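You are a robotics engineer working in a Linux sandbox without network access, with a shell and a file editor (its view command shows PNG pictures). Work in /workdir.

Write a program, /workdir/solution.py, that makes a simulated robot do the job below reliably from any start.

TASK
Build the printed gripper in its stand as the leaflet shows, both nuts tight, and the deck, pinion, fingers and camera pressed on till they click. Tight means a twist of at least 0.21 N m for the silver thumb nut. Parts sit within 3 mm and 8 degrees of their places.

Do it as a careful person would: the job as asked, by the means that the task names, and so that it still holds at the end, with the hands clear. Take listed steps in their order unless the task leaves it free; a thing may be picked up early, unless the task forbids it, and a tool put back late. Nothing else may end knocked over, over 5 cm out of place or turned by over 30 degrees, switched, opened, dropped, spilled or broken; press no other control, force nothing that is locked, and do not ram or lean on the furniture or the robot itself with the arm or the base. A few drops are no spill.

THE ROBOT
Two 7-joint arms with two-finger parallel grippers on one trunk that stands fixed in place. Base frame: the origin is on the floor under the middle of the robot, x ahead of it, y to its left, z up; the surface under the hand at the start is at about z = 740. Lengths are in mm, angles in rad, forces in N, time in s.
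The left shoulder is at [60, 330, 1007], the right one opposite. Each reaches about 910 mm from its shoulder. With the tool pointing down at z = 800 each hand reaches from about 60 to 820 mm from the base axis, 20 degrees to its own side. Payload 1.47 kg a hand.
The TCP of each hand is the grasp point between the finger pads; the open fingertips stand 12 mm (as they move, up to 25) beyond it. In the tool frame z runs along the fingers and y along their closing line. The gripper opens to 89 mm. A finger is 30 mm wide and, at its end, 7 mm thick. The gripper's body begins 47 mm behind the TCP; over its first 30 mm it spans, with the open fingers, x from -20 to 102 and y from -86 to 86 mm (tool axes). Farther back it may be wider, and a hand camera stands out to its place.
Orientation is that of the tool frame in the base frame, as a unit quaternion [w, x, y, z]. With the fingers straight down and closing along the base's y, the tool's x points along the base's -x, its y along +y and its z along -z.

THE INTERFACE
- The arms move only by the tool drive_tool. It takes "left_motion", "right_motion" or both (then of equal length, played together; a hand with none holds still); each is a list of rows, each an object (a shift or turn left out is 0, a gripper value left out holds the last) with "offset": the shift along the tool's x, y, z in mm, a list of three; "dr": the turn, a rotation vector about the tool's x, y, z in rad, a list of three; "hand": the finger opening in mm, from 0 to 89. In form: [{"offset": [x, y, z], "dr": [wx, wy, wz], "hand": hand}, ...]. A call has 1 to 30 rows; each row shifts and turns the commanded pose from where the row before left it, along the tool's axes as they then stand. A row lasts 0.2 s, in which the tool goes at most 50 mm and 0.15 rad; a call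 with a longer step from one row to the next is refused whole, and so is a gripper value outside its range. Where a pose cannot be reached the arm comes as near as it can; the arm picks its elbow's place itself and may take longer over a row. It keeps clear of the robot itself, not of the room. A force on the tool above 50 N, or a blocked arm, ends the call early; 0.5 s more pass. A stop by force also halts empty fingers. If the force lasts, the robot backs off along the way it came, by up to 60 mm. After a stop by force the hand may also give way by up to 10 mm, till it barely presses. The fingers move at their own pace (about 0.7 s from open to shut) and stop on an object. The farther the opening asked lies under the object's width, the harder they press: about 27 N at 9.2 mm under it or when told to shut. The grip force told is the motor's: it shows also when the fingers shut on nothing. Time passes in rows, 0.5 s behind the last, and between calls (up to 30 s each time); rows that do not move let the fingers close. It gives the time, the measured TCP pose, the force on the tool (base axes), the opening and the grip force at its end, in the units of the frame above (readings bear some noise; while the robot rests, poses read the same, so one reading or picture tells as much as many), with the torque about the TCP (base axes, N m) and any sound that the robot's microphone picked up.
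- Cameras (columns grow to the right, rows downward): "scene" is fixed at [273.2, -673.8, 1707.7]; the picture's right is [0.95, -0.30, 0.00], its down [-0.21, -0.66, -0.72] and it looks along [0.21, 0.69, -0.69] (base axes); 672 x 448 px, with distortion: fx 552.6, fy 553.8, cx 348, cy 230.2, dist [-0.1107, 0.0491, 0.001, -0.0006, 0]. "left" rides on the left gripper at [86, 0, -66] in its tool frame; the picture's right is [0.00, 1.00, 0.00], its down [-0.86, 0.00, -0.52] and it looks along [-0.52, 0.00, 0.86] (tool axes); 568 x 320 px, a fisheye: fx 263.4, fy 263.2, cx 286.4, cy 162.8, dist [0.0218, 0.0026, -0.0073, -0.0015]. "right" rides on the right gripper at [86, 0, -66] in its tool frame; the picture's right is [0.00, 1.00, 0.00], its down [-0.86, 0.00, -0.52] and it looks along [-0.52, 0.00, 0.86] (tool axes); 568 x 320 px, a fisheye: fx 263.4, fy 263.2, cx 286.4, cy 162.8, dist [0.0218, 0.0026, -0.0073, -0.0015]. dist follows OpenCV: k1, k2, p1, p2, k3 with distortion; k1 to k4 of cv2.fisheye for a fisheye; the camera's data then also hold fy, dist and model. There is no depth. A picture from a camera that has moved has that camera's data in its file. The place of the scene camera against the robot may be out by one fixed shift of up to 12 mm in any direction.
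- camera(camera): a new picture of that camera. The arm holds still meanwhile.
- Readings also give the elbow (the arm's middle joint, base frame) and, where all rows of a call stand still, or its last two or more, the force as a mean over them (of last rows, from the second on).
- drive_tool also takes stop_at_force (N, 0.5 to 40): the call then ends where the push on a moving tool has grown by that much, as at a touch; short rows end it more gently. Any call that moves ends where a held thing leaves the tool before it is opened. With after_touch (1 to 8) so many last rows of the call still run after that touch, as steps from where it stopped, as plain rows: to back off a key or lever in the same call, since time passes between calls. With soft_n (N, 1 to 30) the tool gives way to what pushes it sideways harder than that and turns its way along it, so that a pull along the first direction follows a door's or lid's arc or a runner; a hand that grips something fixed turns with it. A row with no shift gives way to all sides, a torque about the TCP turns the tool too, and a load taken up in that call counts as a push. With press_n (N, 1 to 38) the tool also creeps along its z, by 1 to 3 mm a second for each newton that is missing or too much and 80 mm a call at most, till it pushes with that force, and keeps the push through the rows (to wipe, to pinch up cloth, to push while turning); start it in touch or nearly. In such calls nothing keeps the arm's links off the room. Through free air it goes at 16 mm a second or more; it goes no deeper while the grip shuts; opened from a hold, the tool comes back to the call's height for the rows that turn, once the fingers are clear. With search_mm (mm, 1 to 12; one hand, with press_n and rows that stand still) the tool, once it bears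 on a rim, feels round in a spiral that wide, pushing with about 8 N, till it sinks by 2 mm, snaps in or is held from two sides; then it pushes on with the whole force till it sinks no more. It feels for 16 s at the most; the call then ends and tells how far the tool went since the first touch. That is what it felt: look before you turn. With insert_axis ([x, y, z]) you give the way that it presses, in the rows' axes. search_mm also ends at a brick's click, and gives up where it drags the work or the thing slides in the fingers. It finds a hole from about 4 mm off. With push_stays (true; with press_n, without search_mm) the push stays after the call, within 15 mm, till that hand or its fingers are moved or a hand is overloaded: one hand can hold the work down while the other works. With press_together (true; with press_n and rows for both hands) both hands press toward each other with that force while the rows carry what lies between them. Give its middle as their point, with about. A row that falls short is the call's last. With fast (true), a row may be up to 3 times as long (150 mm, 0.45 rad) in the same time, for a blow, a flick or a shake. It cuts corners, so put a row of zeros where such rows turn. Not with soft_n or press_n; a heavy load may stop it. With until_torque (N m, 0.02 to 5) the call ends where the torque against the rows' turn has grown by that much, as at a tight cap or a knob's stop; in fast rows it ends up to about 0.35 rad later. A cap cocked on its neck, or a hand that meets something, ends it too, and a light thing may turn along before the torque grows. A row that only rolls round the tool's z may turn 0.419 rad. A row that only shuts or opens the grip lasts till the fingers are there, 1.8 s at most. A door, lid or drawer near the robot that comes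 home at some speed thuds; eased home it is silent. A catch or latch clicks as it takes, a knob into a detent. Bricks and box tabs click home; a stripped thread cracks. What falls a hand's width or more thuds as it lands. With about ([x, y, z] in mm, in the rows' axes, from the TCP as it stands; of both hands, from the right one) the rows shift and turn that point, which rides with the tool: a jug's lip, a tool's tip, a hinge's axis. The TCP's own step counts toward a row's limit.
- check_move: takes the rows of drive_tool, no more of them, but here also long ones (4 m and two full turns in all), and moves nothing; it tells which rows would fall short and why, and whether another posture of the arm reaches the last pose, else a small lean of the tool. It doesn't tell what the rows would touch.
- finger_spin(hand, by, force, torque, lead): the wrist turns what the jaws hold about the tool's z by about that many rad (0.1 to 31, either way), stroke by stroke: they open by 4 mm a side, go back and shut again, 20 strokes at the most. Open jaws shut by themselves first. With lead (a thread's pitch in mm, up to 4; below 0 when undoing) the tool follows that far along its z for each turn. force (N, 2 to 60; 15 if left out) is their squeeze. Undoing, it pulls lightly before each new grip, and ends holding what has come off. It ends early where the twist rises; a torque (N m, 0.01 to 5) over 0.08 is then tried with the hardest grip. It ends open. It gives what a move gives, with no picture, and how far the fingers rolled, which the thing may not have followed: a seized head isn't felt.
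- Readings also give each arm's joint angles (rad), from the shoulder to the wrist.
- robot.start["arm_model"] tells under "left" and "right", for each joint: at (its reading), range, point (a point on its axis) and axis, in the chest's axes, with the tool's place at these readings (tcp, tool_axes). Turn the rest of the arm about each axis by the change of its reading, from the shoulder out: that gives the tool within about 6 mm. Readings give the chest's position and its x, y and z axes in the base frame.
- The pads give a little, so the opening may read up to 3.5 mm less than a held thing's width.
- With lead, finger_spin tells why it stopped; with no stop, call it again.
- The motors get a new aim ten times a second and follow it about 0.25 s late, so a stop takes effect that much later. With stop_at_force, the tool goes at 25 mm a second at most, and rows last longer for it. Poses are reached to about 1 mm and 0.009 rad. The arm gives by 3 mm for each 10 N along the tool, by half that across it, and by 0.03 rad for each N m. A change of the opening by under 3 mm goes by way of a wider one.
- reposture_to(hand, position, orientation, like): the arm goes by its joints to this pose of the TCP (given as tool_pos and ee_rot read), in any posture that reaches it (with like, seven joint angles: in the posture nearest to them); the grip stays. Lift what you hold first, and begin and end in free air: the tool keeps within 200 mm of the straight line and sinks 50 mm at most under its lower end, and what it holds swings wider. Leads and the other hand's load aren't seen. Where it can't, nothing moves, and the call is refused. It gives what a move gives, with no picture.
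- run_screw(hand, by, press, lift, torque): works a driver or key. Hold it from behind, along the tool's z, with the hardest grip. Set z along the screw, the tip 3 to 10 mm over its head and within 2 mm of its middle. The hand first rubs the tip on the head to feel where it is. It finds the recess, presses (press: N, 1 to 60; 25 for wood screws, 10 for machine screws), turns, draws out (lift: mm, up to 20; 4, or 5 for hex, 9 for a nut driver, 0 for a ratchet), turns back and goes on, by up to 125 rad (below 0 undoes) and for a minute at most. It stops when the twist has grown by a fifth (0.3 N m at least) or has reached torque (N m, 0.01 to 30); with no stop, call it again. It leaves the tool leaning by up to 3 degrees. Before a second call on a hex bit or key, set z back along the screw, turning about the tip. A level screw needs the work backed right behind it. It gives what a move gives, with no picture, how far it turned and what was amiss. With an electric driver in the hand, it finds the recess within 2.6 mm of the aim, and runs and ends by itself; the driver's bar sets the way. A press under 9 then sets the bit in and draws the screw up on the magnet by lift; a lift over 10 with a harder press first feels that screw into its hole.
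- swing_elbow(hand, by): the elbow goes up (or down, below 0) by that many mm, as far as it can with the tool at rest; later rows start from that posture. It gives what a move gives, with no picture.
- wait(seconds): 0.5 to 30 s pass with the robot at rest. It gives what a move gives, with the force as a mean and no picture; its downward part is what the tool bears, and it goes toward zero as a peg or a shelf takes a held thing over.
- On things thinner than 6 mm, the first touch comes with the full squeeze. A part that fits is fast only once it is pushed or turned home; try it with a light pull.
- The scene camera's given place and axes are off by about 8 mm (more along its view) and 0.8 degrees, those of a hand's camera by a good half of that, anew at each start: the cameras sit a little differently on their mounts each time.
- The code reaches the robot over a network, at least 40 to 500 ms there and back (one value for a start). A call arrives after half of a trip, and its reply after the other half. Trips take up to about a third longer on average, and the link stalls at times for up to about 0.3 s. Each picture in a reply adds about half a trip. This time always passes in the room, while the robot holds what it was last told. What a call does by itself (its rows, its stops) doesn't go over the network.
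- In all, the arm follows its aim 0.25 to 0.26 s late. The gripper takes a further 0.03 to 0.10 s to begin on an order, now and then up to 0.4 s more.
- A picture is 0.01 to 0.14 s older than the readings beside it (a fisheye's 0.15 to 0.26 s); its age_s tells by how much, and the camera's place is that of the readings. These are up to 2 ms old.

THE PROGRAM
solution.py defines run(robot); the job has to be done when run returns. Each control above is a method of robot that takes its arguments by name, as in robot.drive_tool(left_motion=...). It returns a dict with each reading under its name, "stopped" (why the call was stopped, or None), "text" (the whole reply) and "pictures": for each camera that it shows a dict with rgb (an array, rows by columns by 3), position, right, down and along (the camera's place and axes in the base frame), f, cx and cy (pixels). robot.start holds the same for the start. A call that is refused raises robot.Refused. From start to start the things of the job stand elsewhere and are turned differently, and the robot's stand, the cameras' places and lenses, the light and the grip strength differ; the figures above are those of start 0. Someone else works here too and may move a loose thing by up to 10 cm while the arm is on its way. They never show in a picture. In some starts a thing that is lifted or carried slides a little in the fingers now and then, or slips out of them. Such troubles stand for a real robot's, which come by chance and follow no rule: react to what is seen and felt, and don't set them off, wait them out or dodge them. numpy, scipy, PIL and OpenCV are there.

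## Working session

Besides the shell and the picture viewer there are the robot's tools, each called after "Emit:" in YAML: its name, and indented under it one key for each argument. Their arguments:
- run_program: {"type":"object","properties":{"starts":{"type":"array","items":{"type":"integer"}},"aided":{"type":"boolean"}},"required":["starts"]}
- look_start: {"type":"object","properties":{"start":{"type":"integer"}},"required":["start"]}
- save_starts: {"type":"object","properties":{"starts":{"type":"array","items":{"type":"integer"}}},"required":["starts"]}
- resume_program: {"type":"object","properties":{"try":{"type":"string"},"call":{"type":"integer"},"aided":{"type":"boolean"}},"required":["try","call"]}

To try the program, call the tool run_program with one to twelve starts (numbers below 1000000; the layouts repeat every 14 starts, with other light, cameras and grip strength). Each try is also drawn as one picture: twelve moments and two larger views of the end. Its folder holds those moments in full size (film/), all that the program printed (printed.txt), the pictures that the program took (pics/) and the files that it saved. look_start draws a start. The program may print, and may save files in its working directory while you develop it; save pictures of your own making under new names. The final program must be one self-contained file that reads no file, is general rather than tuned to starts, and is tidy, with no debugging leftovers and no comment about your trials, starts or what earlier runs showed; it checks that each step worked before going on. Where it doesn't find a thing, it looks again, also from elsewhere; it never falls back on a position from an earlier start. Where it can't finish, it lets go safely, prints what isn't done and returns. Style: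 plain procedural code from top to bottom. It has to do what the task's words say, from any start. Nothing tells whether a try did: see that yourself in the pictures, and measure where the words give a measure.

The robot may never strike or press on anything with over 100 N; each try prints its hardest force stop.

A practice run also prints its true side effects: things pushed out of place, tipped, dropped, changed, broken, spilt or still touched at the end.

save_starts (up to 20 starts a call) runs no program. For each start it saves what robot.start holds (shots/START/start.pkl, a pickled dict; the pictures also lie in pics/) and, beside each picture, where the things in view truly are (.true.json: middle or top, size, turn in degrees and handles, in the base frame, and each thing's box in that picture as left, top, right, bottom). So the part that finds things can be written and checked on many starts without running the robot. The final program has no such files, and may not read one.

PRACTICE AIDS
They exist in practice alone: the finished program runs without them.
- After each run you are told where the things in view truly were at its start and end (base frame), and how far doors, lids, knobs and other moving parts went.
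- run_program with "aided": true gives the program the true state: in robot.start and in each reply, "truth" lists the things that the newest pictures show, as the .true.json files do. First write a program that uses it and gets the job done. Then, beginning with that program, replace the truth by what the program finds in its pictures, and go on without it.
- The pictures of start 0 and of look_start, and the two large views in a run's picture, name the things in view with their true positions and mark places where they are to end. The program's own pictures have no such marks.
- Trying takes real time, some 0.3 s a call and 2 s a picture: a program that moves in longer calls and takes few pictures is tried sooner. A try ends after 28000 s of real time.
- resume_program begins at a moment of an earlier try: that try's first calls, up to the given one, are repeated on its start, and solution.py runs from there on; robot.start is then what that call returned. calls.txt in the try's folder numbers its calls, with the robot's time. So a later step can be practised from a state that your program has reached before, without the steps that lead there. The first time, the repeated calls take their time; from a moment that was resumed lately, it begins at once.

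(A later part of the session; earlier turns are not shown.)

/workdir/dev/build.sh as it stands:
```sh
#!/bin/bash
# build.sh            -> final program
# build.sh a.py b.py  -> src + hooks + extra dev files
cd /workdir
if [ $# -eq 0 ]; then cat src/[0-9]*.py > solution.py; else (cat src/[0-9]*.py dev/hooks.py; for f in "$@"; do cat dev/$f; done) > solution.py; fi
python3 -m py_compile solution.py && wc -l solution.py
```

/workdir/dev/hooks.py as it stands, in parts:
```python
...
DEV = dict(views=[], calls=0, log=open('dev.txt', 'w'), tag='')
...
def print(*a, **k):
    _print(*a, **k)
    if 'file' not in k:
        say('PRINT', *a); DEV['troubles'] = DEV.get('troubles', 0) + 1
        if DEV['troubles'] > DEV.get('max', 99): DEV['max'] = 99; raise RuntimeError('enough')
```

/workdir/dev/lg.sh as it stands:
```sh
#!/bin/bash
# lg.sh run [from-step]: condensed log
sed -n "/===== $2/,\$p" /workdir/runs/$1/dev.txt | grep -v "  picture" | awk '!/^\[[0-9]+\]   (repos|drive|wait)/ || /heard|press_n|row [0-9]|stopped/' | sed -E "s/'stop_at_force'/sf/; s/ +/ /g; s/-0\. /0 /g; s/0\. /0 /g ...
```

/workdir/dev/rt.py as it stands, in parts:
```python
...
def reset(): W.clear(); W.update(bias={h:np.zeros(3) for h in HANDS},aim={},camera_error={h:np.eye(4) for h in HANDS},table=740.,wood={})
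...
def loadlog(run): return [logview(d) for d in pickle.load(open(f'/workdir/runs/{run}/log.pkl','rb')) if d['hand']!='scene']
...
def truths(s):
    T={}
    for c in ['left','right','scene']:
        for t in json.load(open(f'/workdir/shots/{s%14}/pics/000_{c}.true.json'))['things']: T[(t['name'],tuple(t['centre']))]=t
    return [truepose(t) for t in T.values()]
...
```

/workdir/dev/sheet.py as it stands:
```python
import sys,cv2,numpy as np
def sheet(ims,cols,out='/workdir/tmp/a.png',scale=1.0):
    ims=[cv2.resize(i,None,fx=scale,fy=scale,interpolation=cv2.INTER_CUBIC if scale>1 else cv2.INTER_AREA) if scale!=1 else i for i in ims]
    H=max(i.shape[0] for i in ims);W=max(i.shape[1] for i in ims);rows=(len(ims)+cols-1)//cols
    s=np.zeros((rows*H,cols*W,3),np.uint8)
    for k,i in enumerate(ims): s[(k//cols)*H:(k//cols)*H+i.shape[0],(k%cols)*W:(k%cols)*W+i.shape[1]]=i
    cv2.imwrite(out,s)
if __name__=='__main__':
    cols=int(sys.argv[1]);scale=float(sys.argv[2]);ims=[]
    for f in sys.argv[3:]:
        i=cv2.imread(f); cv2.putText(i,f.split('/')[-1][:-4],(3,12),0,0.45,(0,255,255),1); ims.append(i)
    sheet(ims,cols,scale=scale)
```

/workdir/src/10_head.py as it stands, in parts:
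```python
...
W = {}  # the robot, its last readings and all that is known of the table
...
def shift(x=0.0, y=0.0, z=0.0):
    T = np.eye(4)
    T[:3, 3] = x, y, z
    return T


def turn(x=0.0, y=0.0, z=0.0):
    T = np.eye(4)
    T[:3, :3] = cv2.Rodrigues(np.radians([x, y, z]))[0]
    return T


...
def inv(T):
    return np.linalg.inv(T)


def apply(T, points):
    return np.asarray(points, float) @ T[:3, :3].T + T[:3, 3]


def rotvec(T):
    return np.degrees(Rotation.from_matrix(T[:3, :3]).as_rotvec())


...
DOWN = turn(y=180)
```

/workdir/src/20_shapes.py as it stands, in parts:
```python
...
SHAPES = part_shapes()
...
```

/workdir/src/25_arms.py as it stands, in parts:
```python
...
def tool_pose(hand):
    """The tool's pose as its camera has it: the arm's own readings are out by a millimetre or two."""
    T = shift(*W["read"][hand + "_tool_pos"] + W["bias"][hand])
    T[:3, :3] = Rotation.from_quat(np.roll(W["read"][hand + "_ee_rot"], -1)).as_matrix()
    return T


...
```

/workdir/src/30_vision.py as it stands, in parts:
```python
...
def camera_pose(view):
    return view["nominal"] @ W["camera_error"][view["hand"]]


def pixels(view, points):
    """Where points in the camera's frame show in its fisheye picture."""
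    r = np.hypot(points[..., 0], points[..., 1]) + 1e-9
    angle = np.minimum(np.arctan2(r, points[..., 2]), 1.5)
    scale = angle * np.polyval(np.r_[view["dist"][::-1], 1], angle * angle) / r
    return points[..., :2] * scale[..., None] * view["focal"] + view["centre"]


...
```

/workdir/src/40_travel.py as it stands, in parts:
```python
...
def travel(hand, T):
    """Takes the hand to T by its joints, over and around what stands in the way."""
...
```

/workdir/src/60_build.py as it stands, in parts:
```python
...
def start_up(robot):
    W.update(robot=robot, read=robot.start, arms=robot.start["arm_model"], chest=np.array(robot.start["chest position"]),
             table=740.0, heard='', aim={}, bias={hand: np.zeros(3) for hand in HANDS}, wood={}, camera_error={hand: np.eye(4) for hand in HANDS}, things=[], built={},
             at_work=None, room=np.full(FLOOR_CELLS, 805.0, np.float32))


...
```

View /workdir/tmp/o.png

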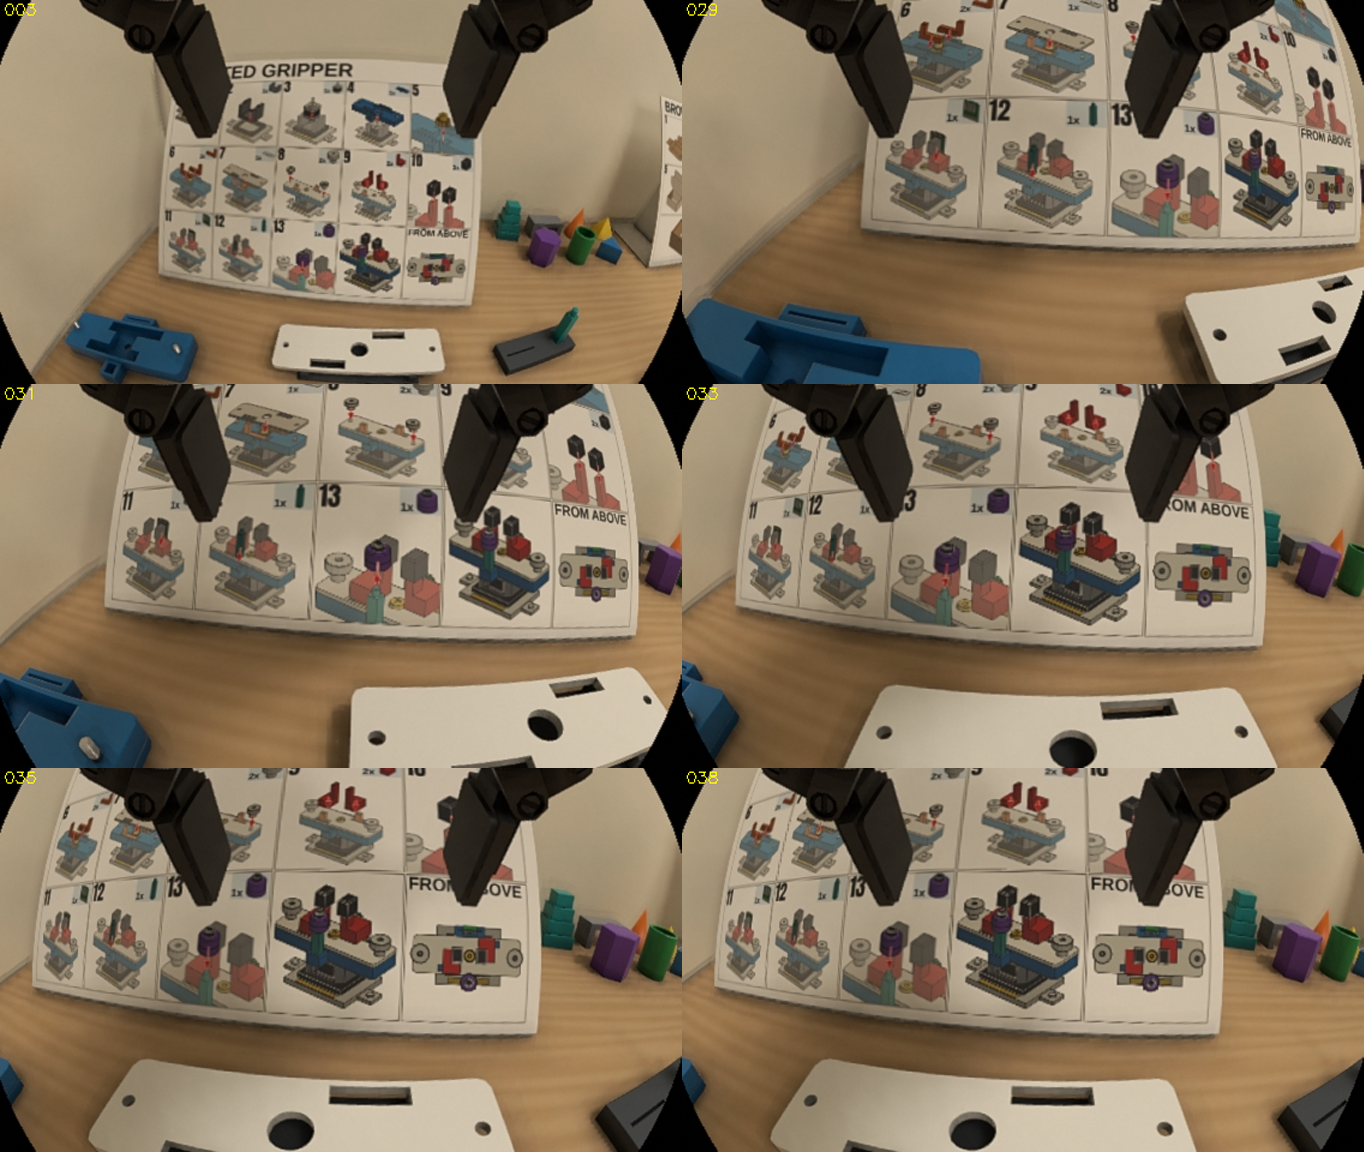

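```bash
cd /workdir; python3 - <<'E'
import cv2,numpy as np,sys
sys.path.insert(0,'dev')
from sheet import sheet
def crop(n,x,y,r,k):
    i=cv2.imread(f'runs/002_start0/pics/{n}_left.png')[::-1,::-1].copy()
    c=i[y-r:y+r,x-r:x+r]; c=cv2.resize(c,(450,450),interpolation=cv2.INTER_LANCZOS4); return np.clip(c*1.35,0,255).astype(np.uint8)
ims=[crop('029',200,130,45,0),crop('029',235,95,18,0),crop('029',295,135,45,0),crop('035',385,157,52,0),crop('035',388,138,22,0),crop('033',435,158,48,0)]
sheet(ims,3,'tmp/o.png')
E
cd dev; cat > /tmp/a.py <<'E'
import sys; sys.path.insert(0,'/workdir/dev')
from rt import *
reset(); V=loadlog('003_start2')
T=[t for t in truths(2) if t[0]=='board'][0][1]
ims=[]
for i in range(74,82):
    v=V[i]; c=pixels(v,apply(inv(camera_pose(v))@T,SHAPES['board']['middle'])).astype(int); r=60
    o=v['rgb'][max(0,c[1]-r):c[1]+r,c[0]-r:c[0]+r][::-1,::-1,::-1]; o=cv2.resize(np.clip(o*1.3,0,255).astype(np.uint8),(340,340),interpolation=cv2.INTER_CUBIC); ims.append(o)
sheet(ims,4,'/workdir/tmp/a.png')
E
python3 /tmp/a.py
```

```text
(no output)
```

View /workdir/tmp/o.png

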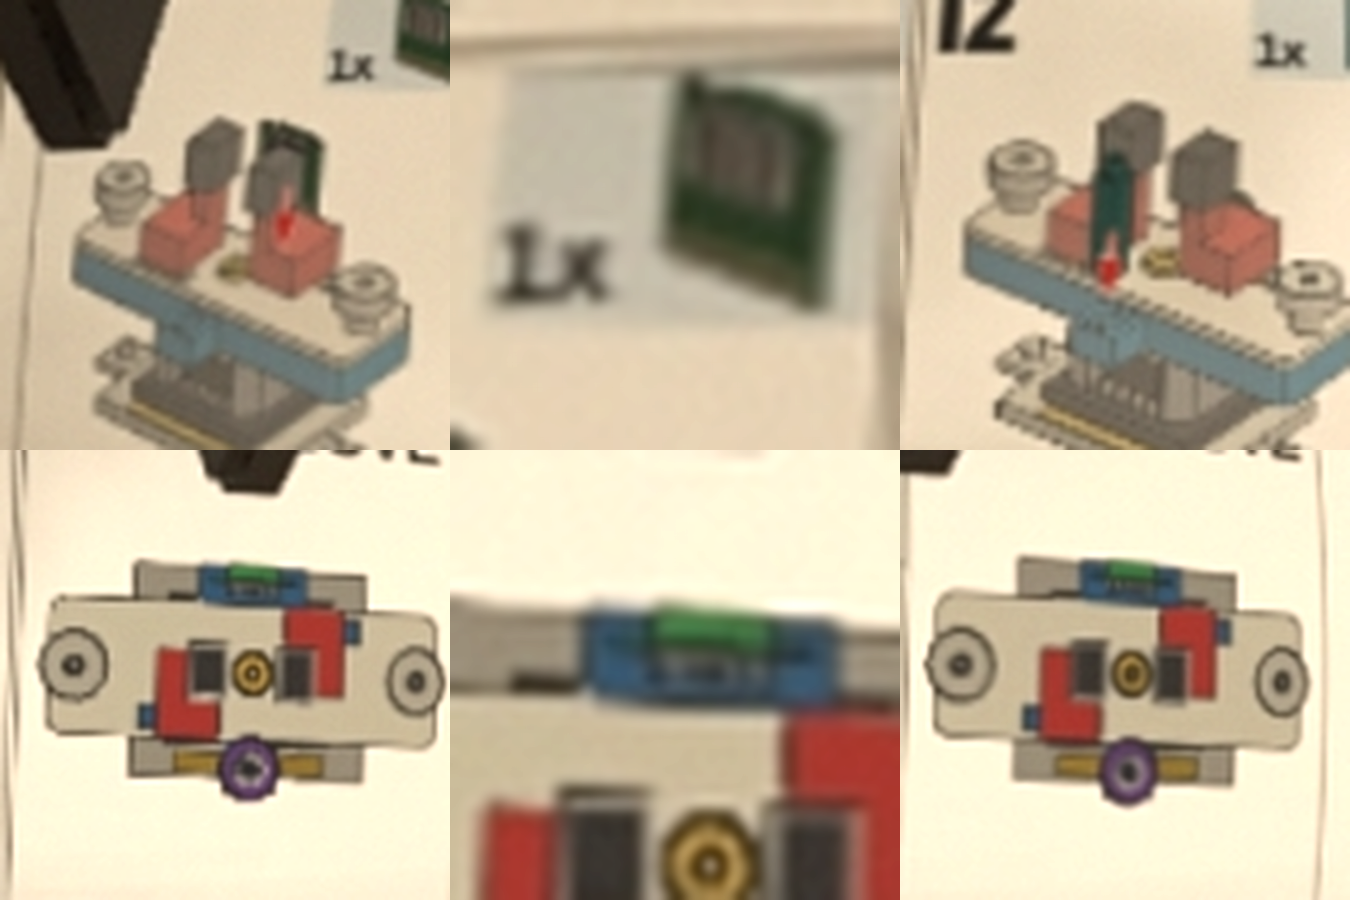

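View /workdir/tmp/a.png

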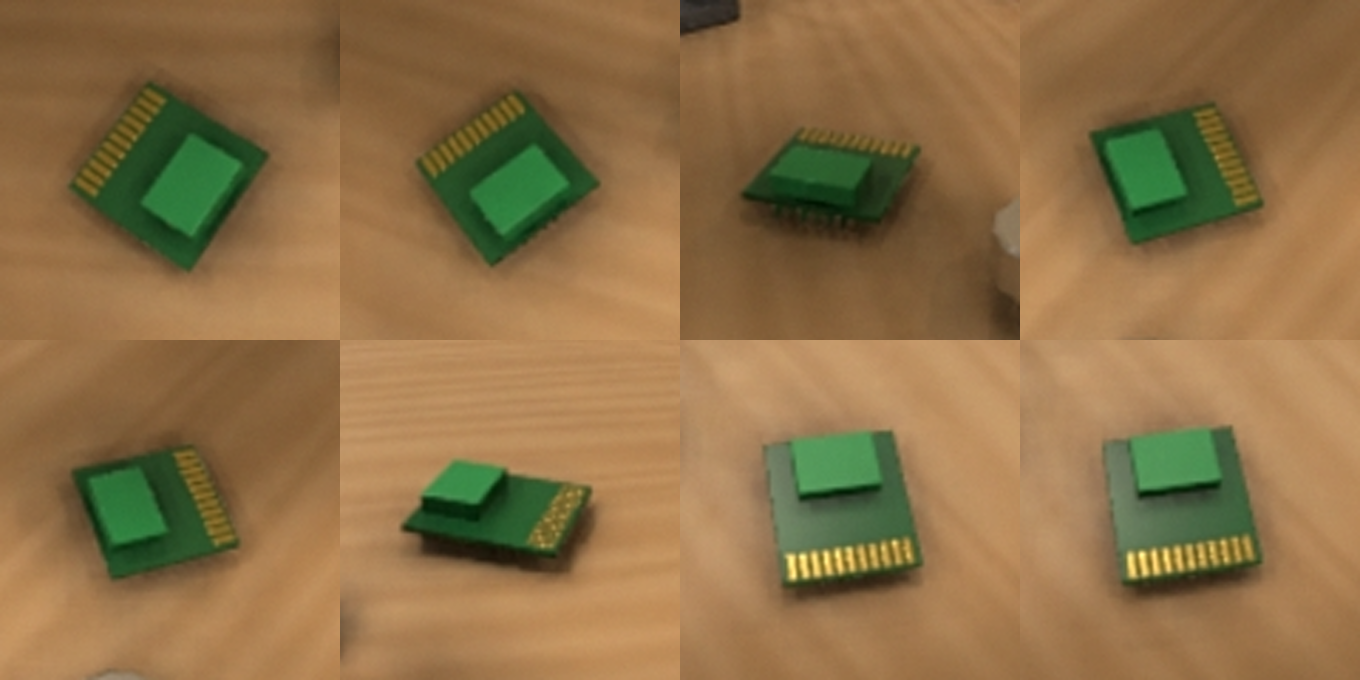

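```bash
cd /workdir; dev/lg.sh 018_start3 "right finger" 190 | head -120; tail -3 runs/018_start3/calls.txt
```

```text
[279] ===== right finger
[283] inspect finger 0.75 [492.3 287.3 740.3 0 0 175.7] moved 0.4
[293] finger in hand [-1.31 0.34 30 ] 0.87 first [-0.21 0.03 0.4 -0.07 -0.37 0.04] 0.89 now [-0.14 0.04 -0.41 0.07 1.27 0 ] 0.91
[293] support rack [-0.4 -0.21 0 0 0 -0.06] 0.47
[295] drive l n=29 {sf: 5} [614.7, 114.1, 847.8] F [-0.1, 0.9, 0.9] M [-0.01, -0.02, -0.03] w 34.9 27.8 row 24: TOUCH heard=snap
[295] lowered [ 0.06 0.34 3.34 -0.02 0.06 0 ]
[296] drive l n=10 {'press_n': 10, 'soft_n': 2} [615.0, 113.0, 847.5] F [-1.2, 0.0, 10.4] M [0.08, 0.01, 0.07] w 34.9 27.7 
[297] pushed [0.98 0.72 3.24 0.31 0.22 0.17]
[301] placed [ 0.61 -0.2 0 0 0 1.6 ] 0.45 free [0.09 0.01 3.43 1.37 0.13 0.94] 0.76
[301] truth finger [258.6 20.3 28.7] yaw -63.0 tilt 0 [740.0, 798.0]
[301] truth finger [ 28.6 7.5 106.7] yaw -0.0 tilt 2 [818.0, 877.0]
[301] CHECKPOINT rightfinger
[301] ===== left finger
[301] plan_fetch finger 1.5s {'hand': 'right', 'grip': array([ -8., -10., 59., 0., 180., 0.]), 'width': 15.8, 'gap': 5, 'above': array([ 629., -103., 841., 175., 42., -0.]), 'landing': array
[306] inspect finger 0.7 [ 626. -116.4 740.3 0 0 -153.4] moved 0.7
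[315] drive r n=12 {sf: 3} [472.5, 32.2, 799.8] F [0.5, 0.9, 0.2] M [0.03, 0.01, 0.01] w 15.9 27.7 row 8 (right hand): TOUCH 
[322] inspect finger 0.75 [ 470.1 20.5 740.3 0 0 -149.8] moved 0.5
[333] finger in hand [-0.46 0.29 29.13] 0.88 first [ 0.19 -0.02 0 0.02 -0.51 -0.01] 0.88 now [ 0.31 0.05 -0.46 0.07 0.81 -0.08] 0.83
[333] support rack [ 0.17 -0.32 0 0 0 -0.11] 0.69
[335] drive l n=29 {sf: 5} [597.2, 166.4, 862.4] F [0.0, -0.2, 0.9] M [0.04, -0.01, -0.03] w 34.9 25.0 row 10: TOUCH 
[335] lowered [-0.2 -1.16 18.93 0.03 -0.22 0.12]
[336] drive l n=10 {'press_n': 10, 'soft_n': 2} [598.0, 166.6, 861.7] F [-1.9, 0.4, 9.8] M [0.08, 0.17, -0.02] w 34.9 25.4 
[337] pushed [-0.14 -1.54 18.73 0.27 -0.14 -0.12]
[338] drive l n=10 {'press_n': 12, 'search_mm': 3} [599.0, 167.7, 861.9] F [-1.9, -0.6, 9.0] M [0.05, 0.16, 0.04] w 35.0 25.4 the left tool went since the first touch=[0.7, 1.1, -0.1]
[339] searched [ 0.65 -3.12 18.83 -0.05 -0.14 -1.01]
[340] drive l n=10 {'press_n': 10, 'soft_n': 2} [600.9, 167.2, 861.7] F [-1.4, 0.3, 10.2] M [0.04, 0.16, 0.0] w 35.0 25.2 
[341] pressed 10 [ 0.67 -4.59 18.64 0.19 -0.39 -0.85]
[342] drive l n=10 {'press_n': 20, 'soft_n': 2} [603.1, 166.6, 860.8] F [-0.2, 0.0, 19.0] M [0.12, 0.31, -0.01] w 35.0 25.2 
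[343] pressed 20 [ 0.18 -6.41 18.16 1.33 -1.03 -0.85]
[344] drive l n=10 {'press_n': 30, 'soft_n': 2} [604.8, 165.9, 856.7] F [-0.2, -0.7, 27.0] M [0.09, 0.5, 0.0] w 35.4 25.7 
[345] pressed 30 [-0.13 -7.27 14.31 3.19 -1.59 -1.01]
[349] placed [-0.79 0.23 0 0 0 0.04] 0.17 free [-0.41 0.26 14.33 -0.15 0.45 -0.22] 0.14
[349] truth finger [ 2.6 21.6 88.7] yaw 123.0 tilt 94 [811.0, 846.0]
[349] truth finger [ 28.6 8.5 107.7] yaw -1.0 tilt 1 [818.0, 877.0]
[349] CHECKPOINT leftfinger
[349] ===== right tip
[354] inspect tip 0.78 [526.2 83.8 740.3 0 0 94.4] moved 0.1
[364] tip in hand [-0.59 -0.12 32.07] 0.61 first [-0.5 -0.05 0 -0.02 1.31 -0.03] 0.71 now [-0.18 0.18 -0.75 0.03 -0.97 0 ] 0.73
[364] support finger [-0.52 0.05 0 0 0 -0.26] 0.63
[366] drive l n=30 {sf: 5} [605.2, 119.6, 905.4] F [0.4, 0.6, 0.9] M [-0.03, 0.04, -0.01] w 16.9 26.1 row 8: TOUCH 
[366] lowered [ 0.51 -0.32 21.94 -0.06 -0.1 -0.2 ]
[367] drive l n=10 {'press_n': 10, 'soft_n': 2} [604.6, 119.3, 903.8] F [-2.2, -0.5, 9.3] M [0.05, 0.18, -0.05] w 16.9 26.4 
[368] pushed [ 0.51 -0.42 20.84 -0.06 -0.1 -0.2 ]
[369] drive l n=10 {'press_n': 12, 'search_mm': 3} [606.1, 119.0, 885.3] F [-1.5, 0.7, 2.0] M [0.0, 0.06, -0.05] w 16.9 25.8 row 10: it sank and bears again, or is held from two sides the le
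[370] searched [ 1.13 0.6 2.04 0.17 -0.1 -0.32]
[374] placed [ 0.73 -0.66 0 0 0 0.35] 0.53 free [ 0.67 -1.09 1.96 -1.04 0.09 -0.08] 0.67
[374] truth tip [ 21.6 -1.4 127.7] yaw 1.0 tilt 2 [855.0, 881.0]
[374] truth tip [52.7 92.5 11.7] yaw 95.0 tilt 0 [740.0, 765.0]
[374] CHECKPOINT righttip
[374] ===== left tip
[380] inspect tip 0.76 [698.1 90.1 740.3 0 0 5.6] moved 0.5
[390] tip in hand [-1.51 0.47 32.8 ] 0.68 first [-0.31 -0.01 0.37 -0.06 -0.49 0.05] 0.7 now [-1.28 0.03 0.62 -0.1 1.03 0.17] 0.85
[390] support finger [-0.01 -0.11 0 0 0 0.02] 0.15
[392] lowered [-1.17 0.29 -7.76 0.11 -0.07 0.22]
[396] placed [ 0.18 0.03 0 0 0 -0.16] 0.18 free [ 0.12 -0.38 -7.51 -0.4 -0.23 0.07] 0.19
[396] truth tip [ 21.6 -1.4 127.7] yaw 1.0 tilt 2 [855.0, 881.0]
[396] truth tip [-27.4 -9.4 104.7] yaw -14.0 tilt 60 [827.0, 864.0]
[396] CHECKPOINT lefttip
[396] ===== board
[401] inspect board 0.39 [674. -26.2 746.8 8.6 123.1 123.1] moved 1.2
[414] over [-0.44 -1.62 -0.71 0.41 0.02 -0.17] 0.5935341515333153
[426] board in hand [-10 0 48.51] 0.59 first [-0.08 0.03 0.95 -0.07 -0.94 -0.14] 0.71 now [-2.55 0.07 1.02 -0.06 2.76 -0.03] 0.42
[426] support deck [ 0.06 0.28 0 0 0 0.04] 0.44
[428] drive l n=24 {sf: 5} [657.3, 139.1, 868.2] F [1.0, 0.6, 0.8] M [0.01, -0.04, -0.01] w 36.2 23.8 row 4: TOUCH 
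[428] lowered [-0.96 -6.36 26.02 -1.03 0.46 0.01]
[429] drive l n=10 {'press_n': 10, 'soft_n': 2} [661.8, 138.8, 864.6] F [2.3, 0.1, 10.3] M [0.06, -0.04, -0.02] w 36.2 23.9 
[430] pushed [ -1.23 -11.75 22.38 -1.95 0.45 0.01]
[431] drive l n=10 {'press_n': 12, 'search_mm': 3} [689.2, 141.4, 793.4] F [1.7, 0.1, 1.8] M [-0.02, -0.01, -0.04] w 36.2 24.5 row 10: it sank and bears again, or is held from two sides the 
[432] searched [ 3.82 -36.75 -48.44 0.81 -1.49 -3.55]
[436] placed [ 0.02 -0.64 0 0 0 -0.11] 0.3 free [ 0.34 0.46 -48.02 0.45 -0.27 0.3 ] 0.38
[436] truth board [ 1.7 89.6 5.7] yaw 174.0 tilt 90 [740.0, 753.0]
[436] CHECKPOINT board
[436] ===== mast
[436] plan_fetch mast 0.7s {'hand': 'right', 'grip': array([ 0., 3., 52., 119., 119., -16.]), 'width': 12, 'gap': 5, 'above': array([ 759., -111., 847., 27., 163., -4.]), 'landing': array([4
[441] inspect mast 0.67 [ 760.8 -112.3 744.3 0 0 66.3] moved 1.5
[450] drive r n=12 {sf: 3} [486.0, 21.6, 792.7] F [0.9, 0.7, 1.2] M [-0.03, 0.01, 0.04] w 12.1 26.7 row 8 (right hand): TOUCH 
[457] inspect mast 0.75 [488.4 21.3 740.3 0 0 62.7] moved 2.0
[466] mast in hand [-6.03 0.46 60.91] 0.7 first [-0.94 0.07 0.76 0.04 -0.37 0.03] 0.79 now [-1.76 0.12 1.03 -0.01 0.21 0.04] 0.83
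[466] support deck [ 0.1 -0.52 0 0 0 0.14] 0.69
[468] drive l n=24 {sf: 5} [561.0, 141.0, 864.2] F [-0.7, 0.2, 0.2] M [0.03, -0.01, -0.01] w 11.9 25.3 row 10: TOUCH 
[468] lowered [-0.36 -0.29 10.08 0.09 0.07 0.17]
[469] drive l n=10 {'press_n': 10, 'soft_n': 2} [561.2, 140.6, 853.0] F [-1.7, 0.4, 9.4] M [0.04, 0.01, 0.08] w 11.9 24.9 
[470] pushed [ 0.17 0.37 -0.69 0.43 -0.05 0.17]
[474] placed [ 0.4 -0.44 0 0 0 -1.02] 0.76 free [ 0.09 -0.49 -1.16 -0.99 0.38 -1.01] 0.8
[474] truth mast [ 1.5 -38.4 82.7] yaw 177.0 tilt 0 [793.0, 852.0]
[474] CHECKPOINT mast
[474] ===== camera
[474] plan_fetch camera 2.1s {'hand': 'right', 'grip': array([ -0., -0., 28., -47., 174., 0.]), 'width': 26, 'gap': 5, 'above': array([ 763., -238., 835., -50., 173., 0.]), 'landing': array(
[479] inspect camera 0.62 [ 763.1 -239.3 740.3 0 0 -6. ] moved 1.3
[488] drive r n=12 {sf: 3} [470.3, 19.5, 767.5] F [-1.0, -1.2, 0.9] M [0.02, 0.0, 0.02] w 25.6 25.1 row 10 (right hand): TOUCH 
[495] inspect camera 0.65 [470.8 21.2 740.3 0 0 2.6] moved 1.5
[504] camera in hand [-1.02 0.36 28.91] 0.58 first [-1.41 0.01 0.75 -0.03 1.34 0 ] 0.76 now [-1.78 -0.03 1.13 0.02 0.73 0 ] 0.73
[504] support mast [ 0.17 0.34 0 0 0 -0.01] 0.57
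[506] drive l n=21 {sf: 5} [568.5, 139.9, 871.5] F [-0.4, -0.9, 1.0] M [0.0, 0.0, 0.0] w 25.7 24.5 row 19: TOUCH heard=snap
[506] lowered [ 0.62 -0.94 -0.9 0.13 -0.06 0.22]
[510] placed [ 0.86 -0.35 0 0 0 -0.06] 0.64 free [ 0.09 0.15 -2.35 -0.04 -1.09 -0.15] 0.77
[510] truth camera [ 1.5 -38.4 115.7] yaw 92.0 tilt 0 [843.0, 869.0]
[510] CHECKPOINT camera
508 1373.0 s drive_tool
509 1374.2 s wait
510 1374.4 s camera
```

```bash
cd /workdir; for r in 007 009 010 011; do echo "== $r"; wc -l runs/${r}_start3/dev.txt; done; tail -40 dev/x3.py; sed -n 1,50p runs/009_start3/dev.txt | cut -c1-150
```

```text
== 007
78 runs/007_start3/dev.txt
== 009
13 runs/009_start3/dev.txt
== 010
49 runs/010_start3/dev.txt
== 011
44 runs/011_start3/dev.txt
def run(robot):
    start_up(robot)
    W['at_work']='right'; W['room'][480:530,660:720]=700
    T=shift(605,141,830)@turn(z=180)@DOWN
    set_grip('left',0)
    travel('left',T)
    def rep(tag):
        r=W['read']; extra=[l for l in r['text'].split('\n') if l and not l.split(':')[0] in r and not l.startswith(('truth', 'chest'))]
        print(tag.ljust(14), r['time_s'], r['left_tool_pos'], rotvec(tool_pose('left')@inv(T)).round(1), 'F',r['left_force'],'M',r['left_moment'], (r['stopped'] or '')[:40], extra or '', r.get('left_mean force',''), file=DEV['log'])
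    def go(tag,d,n=1,rest=0,**o):
        rows=[dict(offset=(T[:3,:3].T@np.array(d,float)/n).tolist())]*n+[dict(offset=[0,0,0])]*rest
        W['read']=robot.drive_tool(left_motion=rows,**o); rep(tag)
    W['room'][:]=700; grown_room.cache_clear(); go('down',(0,0,-45),5)
    go('touch',(0,0,-20),20,stop_at_force=5); print(W['read']['stopped'],file=DEV['log'])
    go('zero',(0,0,0),3)
    r=np.array([545,-189,0])/577; t=np.array([189,545,0])/577; z=np.array([0,0,1.])
    def g(tag,d,**o):
        go(tag,d[0]*r+d[1]*t+d[2]*z,2,4,**o); F=np.array(W['read']['left_mean force']); print('      rtz',d,np.array([F@r,F@t,F@z]),file=DEV['log'])
    for d in ((0,0,-10),(-2,0,0),(-2,0,0),(-2,0,0),(0,0,-4),(-2,0,0),(0,2,0),(0,2,0),(0,-4,0),(0,-4,0),(0,4,0),(4,0,0)): g('',d)
    def relax():
        P=tool_pose('left'); command('reposture_to',hand='left',position=P[:3,3].tolist(),orientation=W['read']['left_ee_rot'],like=W['read']['left_joint angles'])
    relax(); g('zero',(0,0,0)); go('up',(0,0,8),2)
    go('touch',(0,0,-20),20,stop_at_force=5)
    try: go('soft',(0,0,0),16,press_n=25,soft_n=2)
    except Exception as e: print(e,file=DEV['log'])
    relax(); go('up',(0,0,8),2); go('touch',(0,0,-20),20,stop_at_force=5)
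    a=T[:3,:3].T@(-z-.5*r); go('axis',(0,0,0),16,press_n=25,insert_axis=(a/np.linalg.norm(a)).tolist())
    relax(); go('up',(0,0,18),2)
[1]   drive_too l t=1.5 n=1  [428.2, 175.4, 1054.0] F [-0.2, 0.5, -0.1] M [0.0, 0.03, 0.03] w 0.0 19.9  
[2]   reposture r t=5.0 n=0  [259.9, -370.1, 930.0] F [0.3, 0.4, 0.2] M [-0.01, 0.03, 0.01] w 88.8 0.0  
[3]   reposture l t=9.6 n=0  [605.1, 141.3, 910.4] F [-0.1, 0.8, -1.1] M [0.0, 0.01, -0.02] w 0.0 19.7  
[4]   reposture l t=10.7 n=0  [605.7, 141.1, 830.3] F [-0.3, 0.3, -0.6] M [-0.01, 0.01, 0.01] w 0.0 20.1  
down           12.4 [603.2, 140.9, 785.3] [-0.  -0.1 -0.1] F [0.1, 0.1, -0.1] M [0.02, -0.02, 0.0]   ["left joints allow a turn about the tool's z of"
touch          16.1 [605.2, 141.0, 772.5] [-0.  -0.1 -0.1] F [-0.3, -0.9, 0.6] M [-0.03, 0.05, 0.03] stopped in row 15 (left hand): the force  ["left 
stopped in row 15 (left hand): the force on the tool changed by as much as was asked; the commanded pose now lies on the row's line, as far along as t
zero           17.4 [605.2, 141.0, 772.5] [-0.  -0.2 -0.1] F [-0.5, -0.4, -0.1] M [0.01, 0.03, 0.01]   ['left_mean force', 'right_mean force', "left j
plain 2        19.2 [605.0, 141.1, 772.4] [-0.  -0.1 -0.1] F [-1.7, 0.1, 3.9] M [0.01, 0.09, 0.02]   ['left_mean force', 'right_mean force', "left joi
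plain 2        20.9 [605.0, 141.1, 772.4] [-0.  -0.1 -0.1] F [-2.9, 1.0, 8.7] M [0.07, 0.14, 0.01]   ['left_mean force', 'right_mean force', "left joi
plain 2        22.6 [605.0, 141.1, 772.4] [-0.  -0.1 -0.1] F [-4.2, 1.3, 8.7] M [0.05, 0.2, -0.04]   ['left_mean force', 'right_mean force', "left joi
plain 2        24.3 [605.0, 141.1, 772.4] [-0.  -0.  -0.1] F [-7.6, 3.7, 15.0] M [0.0, 0.2, -0.04]   ['left_mean force', 'right_mean force', "left joi
up             25.8 [604.9, 140.9, 781.5] [-0.  -0.2 -0.1] F [-0.2, 1.2, -0.7] M [0.0, -0.03, 0.01]   ["left joints allow a turn about the tool's z of
```

```bash
cd /workdir; cat > dev/x3.py <<'E'
def run(robot):
    start_up(robot)
    W['at_work']='right'
    T=shift(605,141,880)@turn(z=90)@DOWN
    travel('left',T)
    P=T[:3,3].copy()
    def go(tag,d,n=1,rest=0,**o):
        nonlocal P
        rows=[dict(offset=(T[:3,:3].T@np.array(d,float)/n).tolist())]*n+[dict(offset=[0,0,0])]*rest
        r=W['read']=robot.drive_tool(left_motion=rows,**o); P=P+d
        print(tag.ljust(8), np.array(d), np.array(r['left_tool_pos'])-P, rotvec(tool_pose('left')@inv(T)).round(2), r['time_s'], file=DEV['log'])
    for i in range(3): go('zero',(0,0,0))
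    for k in range(2):
        for i in range(4): go('down',(0,0,-5),5,stop_at_force=5)
        go('up',(0,0,20),2)
    for i in range(8): go('down1',(0,0,-1),1)
    for i in range(8): go('up1',(0,0,1),1)
    for i in range(6): go('x',(0.3,0,0),1)
    for i in range(6): go('y',(0,0.3,0),1)
    for i in range(4):
        go('down',(0,0,-4),4,stop_at_force=5); go('up',(0,0,4),1)
    print(W['read']['text'],file=DEV['log'])
E
dev/build.sh x3.py
```

```text
1461 solution.py
```

Emit:
run_program:
  starts: [3]
  aided: true

```text
start 3: the program ran to its end; ended at 60 s after 51 calls; force stops 0; side effects: none; picture: runs/019_start3/film.png
truly, at the start (base frame, mm): motor case middle [478.0, -11.0, 764.0], turned -84.0 degrees; stepper motor middle [599.0, -37.0, 770.0], turned -49.0 degrees; deck cover middle [782.0, 93.0, 756.0], turned -90.0 degrees; camera mast middle [761.0, -113.0, 773.0], turned -112.0 degrees; driver board middle [677.0, -9.0, 746.0], turned 172.0 degrees; toothed rack middle [503.0, 385.0, 759.0], turned -58.0 degrees; rubber tip middle [526.0, 82.0, 752.0], turned 95.0 degrees; toothed rack middle [396.0, 202.0, 759.0], turned 173.0 degrees; rubber tip middle [698.0, 89.0, 752.0], turned 5.0 degrees; slide deck middle [733.0, 333.0, 755.0], turned -112.0 degrees; pinion middle [438.0, 339.0, 751.0], turned 173.0 degrees; wrist camera middle [763.0, -239.0, 753.0], turned -26.0 degrees; gripper finger middle [626.0, -117.0, 769.0], turned -153.0 degrees; silver thumb nut middle [468.0, 179.0, 751.0], turned -130.0 degrees; gripper finger middle [492.0, 286.0, 769.0], turned 176.0 degrees; silver thumb nut middle [664.0, -183.0, 751.0], turned -66.0 degrees
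truly, at the end (base frame, mm): motor case middle [478.0, -11.0, 764.0], turned -84.0 degrees; stepper motor middle [599.0, -37.0, 770.0], turned -49.0 degrees; deck cover middle [782.0, 93.0, 756.0], turned -90.0 degrees; camera mast middle [761.0, -113.0, 773.0], turned -112.0 degrees; driver board middle [677.0, -9.0, 746.0], turned 172.0 degrees; toothed rack middle [503.0, 385.0, 759.0], turned -58.0 degrees; rubber tip middle [526.0, 82.0, 752.0], turned 95.0 degrees; toothed rack middle [396.0, 202.0, 759.0], turned 173.0 degrees; rubber tip middle [698.0, 89.0, 752.0], turned 5.0 degrees; slide deck middle [733.0, 333.0, 755.0], turned -112.0 degrees; pinion middle [438.0, 339.0, 751.0], turned 173.0 degrees; wrist camera middle [763.0, -239.0, 753.0], turned -26.0 degrees; gripper finger middle [626.0, -117.0, 769.0], turned -153.0 degrees; silver thumb nut middle [468.0, 179.0, 751.0], turned -130.0 degrees; gripper finger middle [492.0, 286.0, 769.0], turned 176.0 degrees; silver thumb nut middle [664.0, -183.0, 751.0], turned -66.0 degrees
```

```bash
cd /workdir; cat runs/019_start3/dev.txt | cut -c1-170 | sed -E 's/ +/ /g'
```

```text
[1] repos r n=0 [259.7, -370.1, 929.5] F [-0.5, 0.2, 0.7] M [0.03, 0.05, 0.0] w 88.8 0.0 
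[2] repos l n=0 [605.1, 140.8, 879.2] F [-0.7, -0.5, -0.7] M [0.01, 0.04, 0.01] w 88.7 0.1 
zero [0 0 0] [ 0. -0.2 -0.5] [ 0.08 -0.24 0.16] 7.1
zero [0 0 0] [ 0.1 -0.2 -0.5] [ 0.08 -0.24 0.16] 8.0
zero [0 0 0] [ 0.1 -0.2 -0.5] [ 0.08 -0.24 0.16] 8.9
down [ 0 0 -5] [ 0.5 -0.3 0.2] [ 0.08 -0.24 0.16] 10.6
down [ 0 0 -5] [0.6 0.4 0.8] [ 0.08 -0.24 0.16] 12.4
down [ 0 0 -5] [-0.4 -0.4 -0.8] [ 0.08 -0.24 0.16] 14.1
down [ 0 0 -5] [0.2 0.6 0.1] [ 0.08 -0.24 0.16] 15.8
up [ 0 0 20] [-0.3 0.7 -1.2] [ 0.08 -0.24 0.16] 16.9
down [ 0 0 -5] [-0.1 -0.7 -0.3] [ 0.08 -0.24 0.16] 18.6
down [ 0 0 -5] [-0.6 0.8 -0.8] [ 0.08 -0.24 0.16] 20.3
down [ 0 0 -5] [ 0. 0.4 -0.5] [ 0.08 -0.24 0.16] 22.0
down [ 0 0 -5] [ 0.2 0.6 -0.1] [ 0.08 -0.24 0.16] 23.8
up [ 0 0 20] [0. 0.3 0.5] [ 0.08 -0.24 0.16] 24.9
down1 [ 0 0 -1] [-0.9 0.9 0.7] [ 0.08 -0.24 0.16] 25.8
down1 [ 0 0 -1] [-0.8 0.9 0.9] [ 0.08 -0.24 0.16] 26.7
down1 [ 0 0 -1] [-0.9 0.8 0.7] [ 0.08 -0.24 0.16] 27.6
down1 [ 0 0 -1] [0. 0.3 0.1] [ 0.08 -0.24 0.16] 28.5
down1 [ 0 0 -1] [0. 0.3 1.4] [ 0.08 -0.24 0.16] 29.4
down1 [ 0 0 -1] [0.1 0.5 1.4] [ 0.08 -0.24 0.16] 30.4
down1 [ 0 0 -1] [-0.5 -0.9 0. ] [ 0.08 -0.24 0.16] 31.3
down1 [ 0 0 -1] [-0.9 0.8 0.2] [ 0.08 -0.24 0.16] 32.2
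up1 [0 0 1] [-0.9 0.6 -0.7] [ 0.08 -0.24 0.16] 33.1
up1 [0 0 1] [-0.7 0.8 -0.4] [ 0.08 -0.24 0.16] 34.0
up1 [0 0 1] [-0.1 0.5 -1. ] [ 0.08 -0.24 0.16] 35.0
up1 [0 0 1] [-0.3 0.6 -1.3] [ 0.08 -0.24 0.16] 35.9
up1 [0 0 1] [-1.3 -0.4 0. ] [ 0.08 -0.24 0.16] 37.0
up1 [0 0 1] [-1.1 -0.1 -0.5] [ 0.08 -0.24 0.16] 37.9
up1 [0 0 1] [-1. -0.2 -0.8] [ 0.08 -0.24 0.16] 38.8
up1 [0 0 1] [-0.2 0.6 -0.6] [ 0.08 -0.24 0.16] 39.7
x [0.3 0. 0. ] [-0.6 0.5 0.5] [ 0.08 -0.24 0.16] 40.6
x [0.3 0. 0. ] [-0.9 0.4 0.4] [ 0.08 -0.24 0.16] 41.6
x [0.3 0. 0. ] [-0.5 0. 0.3] [ 0.08 -0.24 0.16] 42.5
x [0.3 0. 0. ] [-0.8 0. 0.4] [ 0.08 -0.24 0.16] 43.4
x [0.3 0. 0. ] [-1.1 0. 0.4] [ 0.08 -0.24 0.16] 44.3
x [0.3 0. 0. ] [-0.5 -0.5 0.4] [ 0.08 -0.24 0.16] 45.2
y [0. 0.3 0. ] [-0.5 -0.7 0.4] [ 0.08 -0.24 0.16] 46.1
y [0. 0.3 0. ] [0. 0.1 0.4] [ 0.08 -0.24 0.16] 47.0
y [0. 0.3 0. ] [ 0. -0.3 0.3] [ 0.08 -0.24 0.16] 48.0
y [0. 0.3 0. ] [ 0. -0.6 0.4] [ 0.08 -0.24 0.16] 48.9
y [0. 0.3 0. ] [ 0. -0.9 0.4] [ 0.08 -0.24 0.16] 49.8
y [0. 0.3 0. ] [ 0.6 -0.2 0.3] [ 0.08 -0.24 0.16] 50.7
down [ 0 0 -4] [-1.5 -0.6 -0.9] [ 0.08 -0.24 0.16] 52.2
up [0 0 4] [-1.8 -0.4 0. ] [ 0.08 -0.24 0.16] 53.1
down [ 0 0 -4] [-1. 0.5 0. ] [ 0.08 -0.24 0.16] 54.6
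up [0 0 4] [-1.9 -0.5 0.3] [ 0.08 -0.24 0.16] 55.5
down [ 0 0 -4] [-0.2 0.2 0.7] [ 0.08 -0.24 0.16] 57.0
up [0 0 4] [-0.1 -0.1 1.1] [ 0.08 -0.24 0.16] 58.0
down [ 0 0 -4] [-0.8 0.6 -0.5] [ 0.08 -0.24 0.16] 59.5
up [0 0 4] [-0.5 0.1 0.1] [ 0.08 -0.24 0.16] 60.4
time_s: 60.4
left_tool_pos: [606.3, 142.9, 880.1]
left_ee_rot: [-0.002, 0.708, -0.706, 0.001]
left_force: [0.0, 0.1, 0.3]
left_moment: [0.01, 0.01, -0.04]
left_grip_width: 88.7
left_finger_force: 0.1
left_joint angles: [0.304, 0.44, 0.031, 1.712, -0.019, 0.988, -1.227]
left_elbow: [222.6, 277.5, 1249.7]
right_tool_pos: [260.0, -370.0, 929.7]
right_ee_rot: [-0.001, 1.0, 0.002, -0.001]
right_force: [0.2, -0.4, 0.6]
right_moment: [0.0, 0.0, 0.01]
right_grip_width: 88.8
right_finger_force: 0.0
right_joint angles: [-0.19, -1.018, -0.007, 2.894, -0.005, 1.267, -0.197]
right_elbow: [-159.3, -288.4, 1207.0]
left joints allow a turn about the tool's z of: [1.92, -4.887]
chest position: [-0.1, -0.1, 1007.1]
chest axes: [[1.0, 0.0, 0.0], [0.0, 1.0, 0.0], [0.0, 0.0, 1.0]]
```

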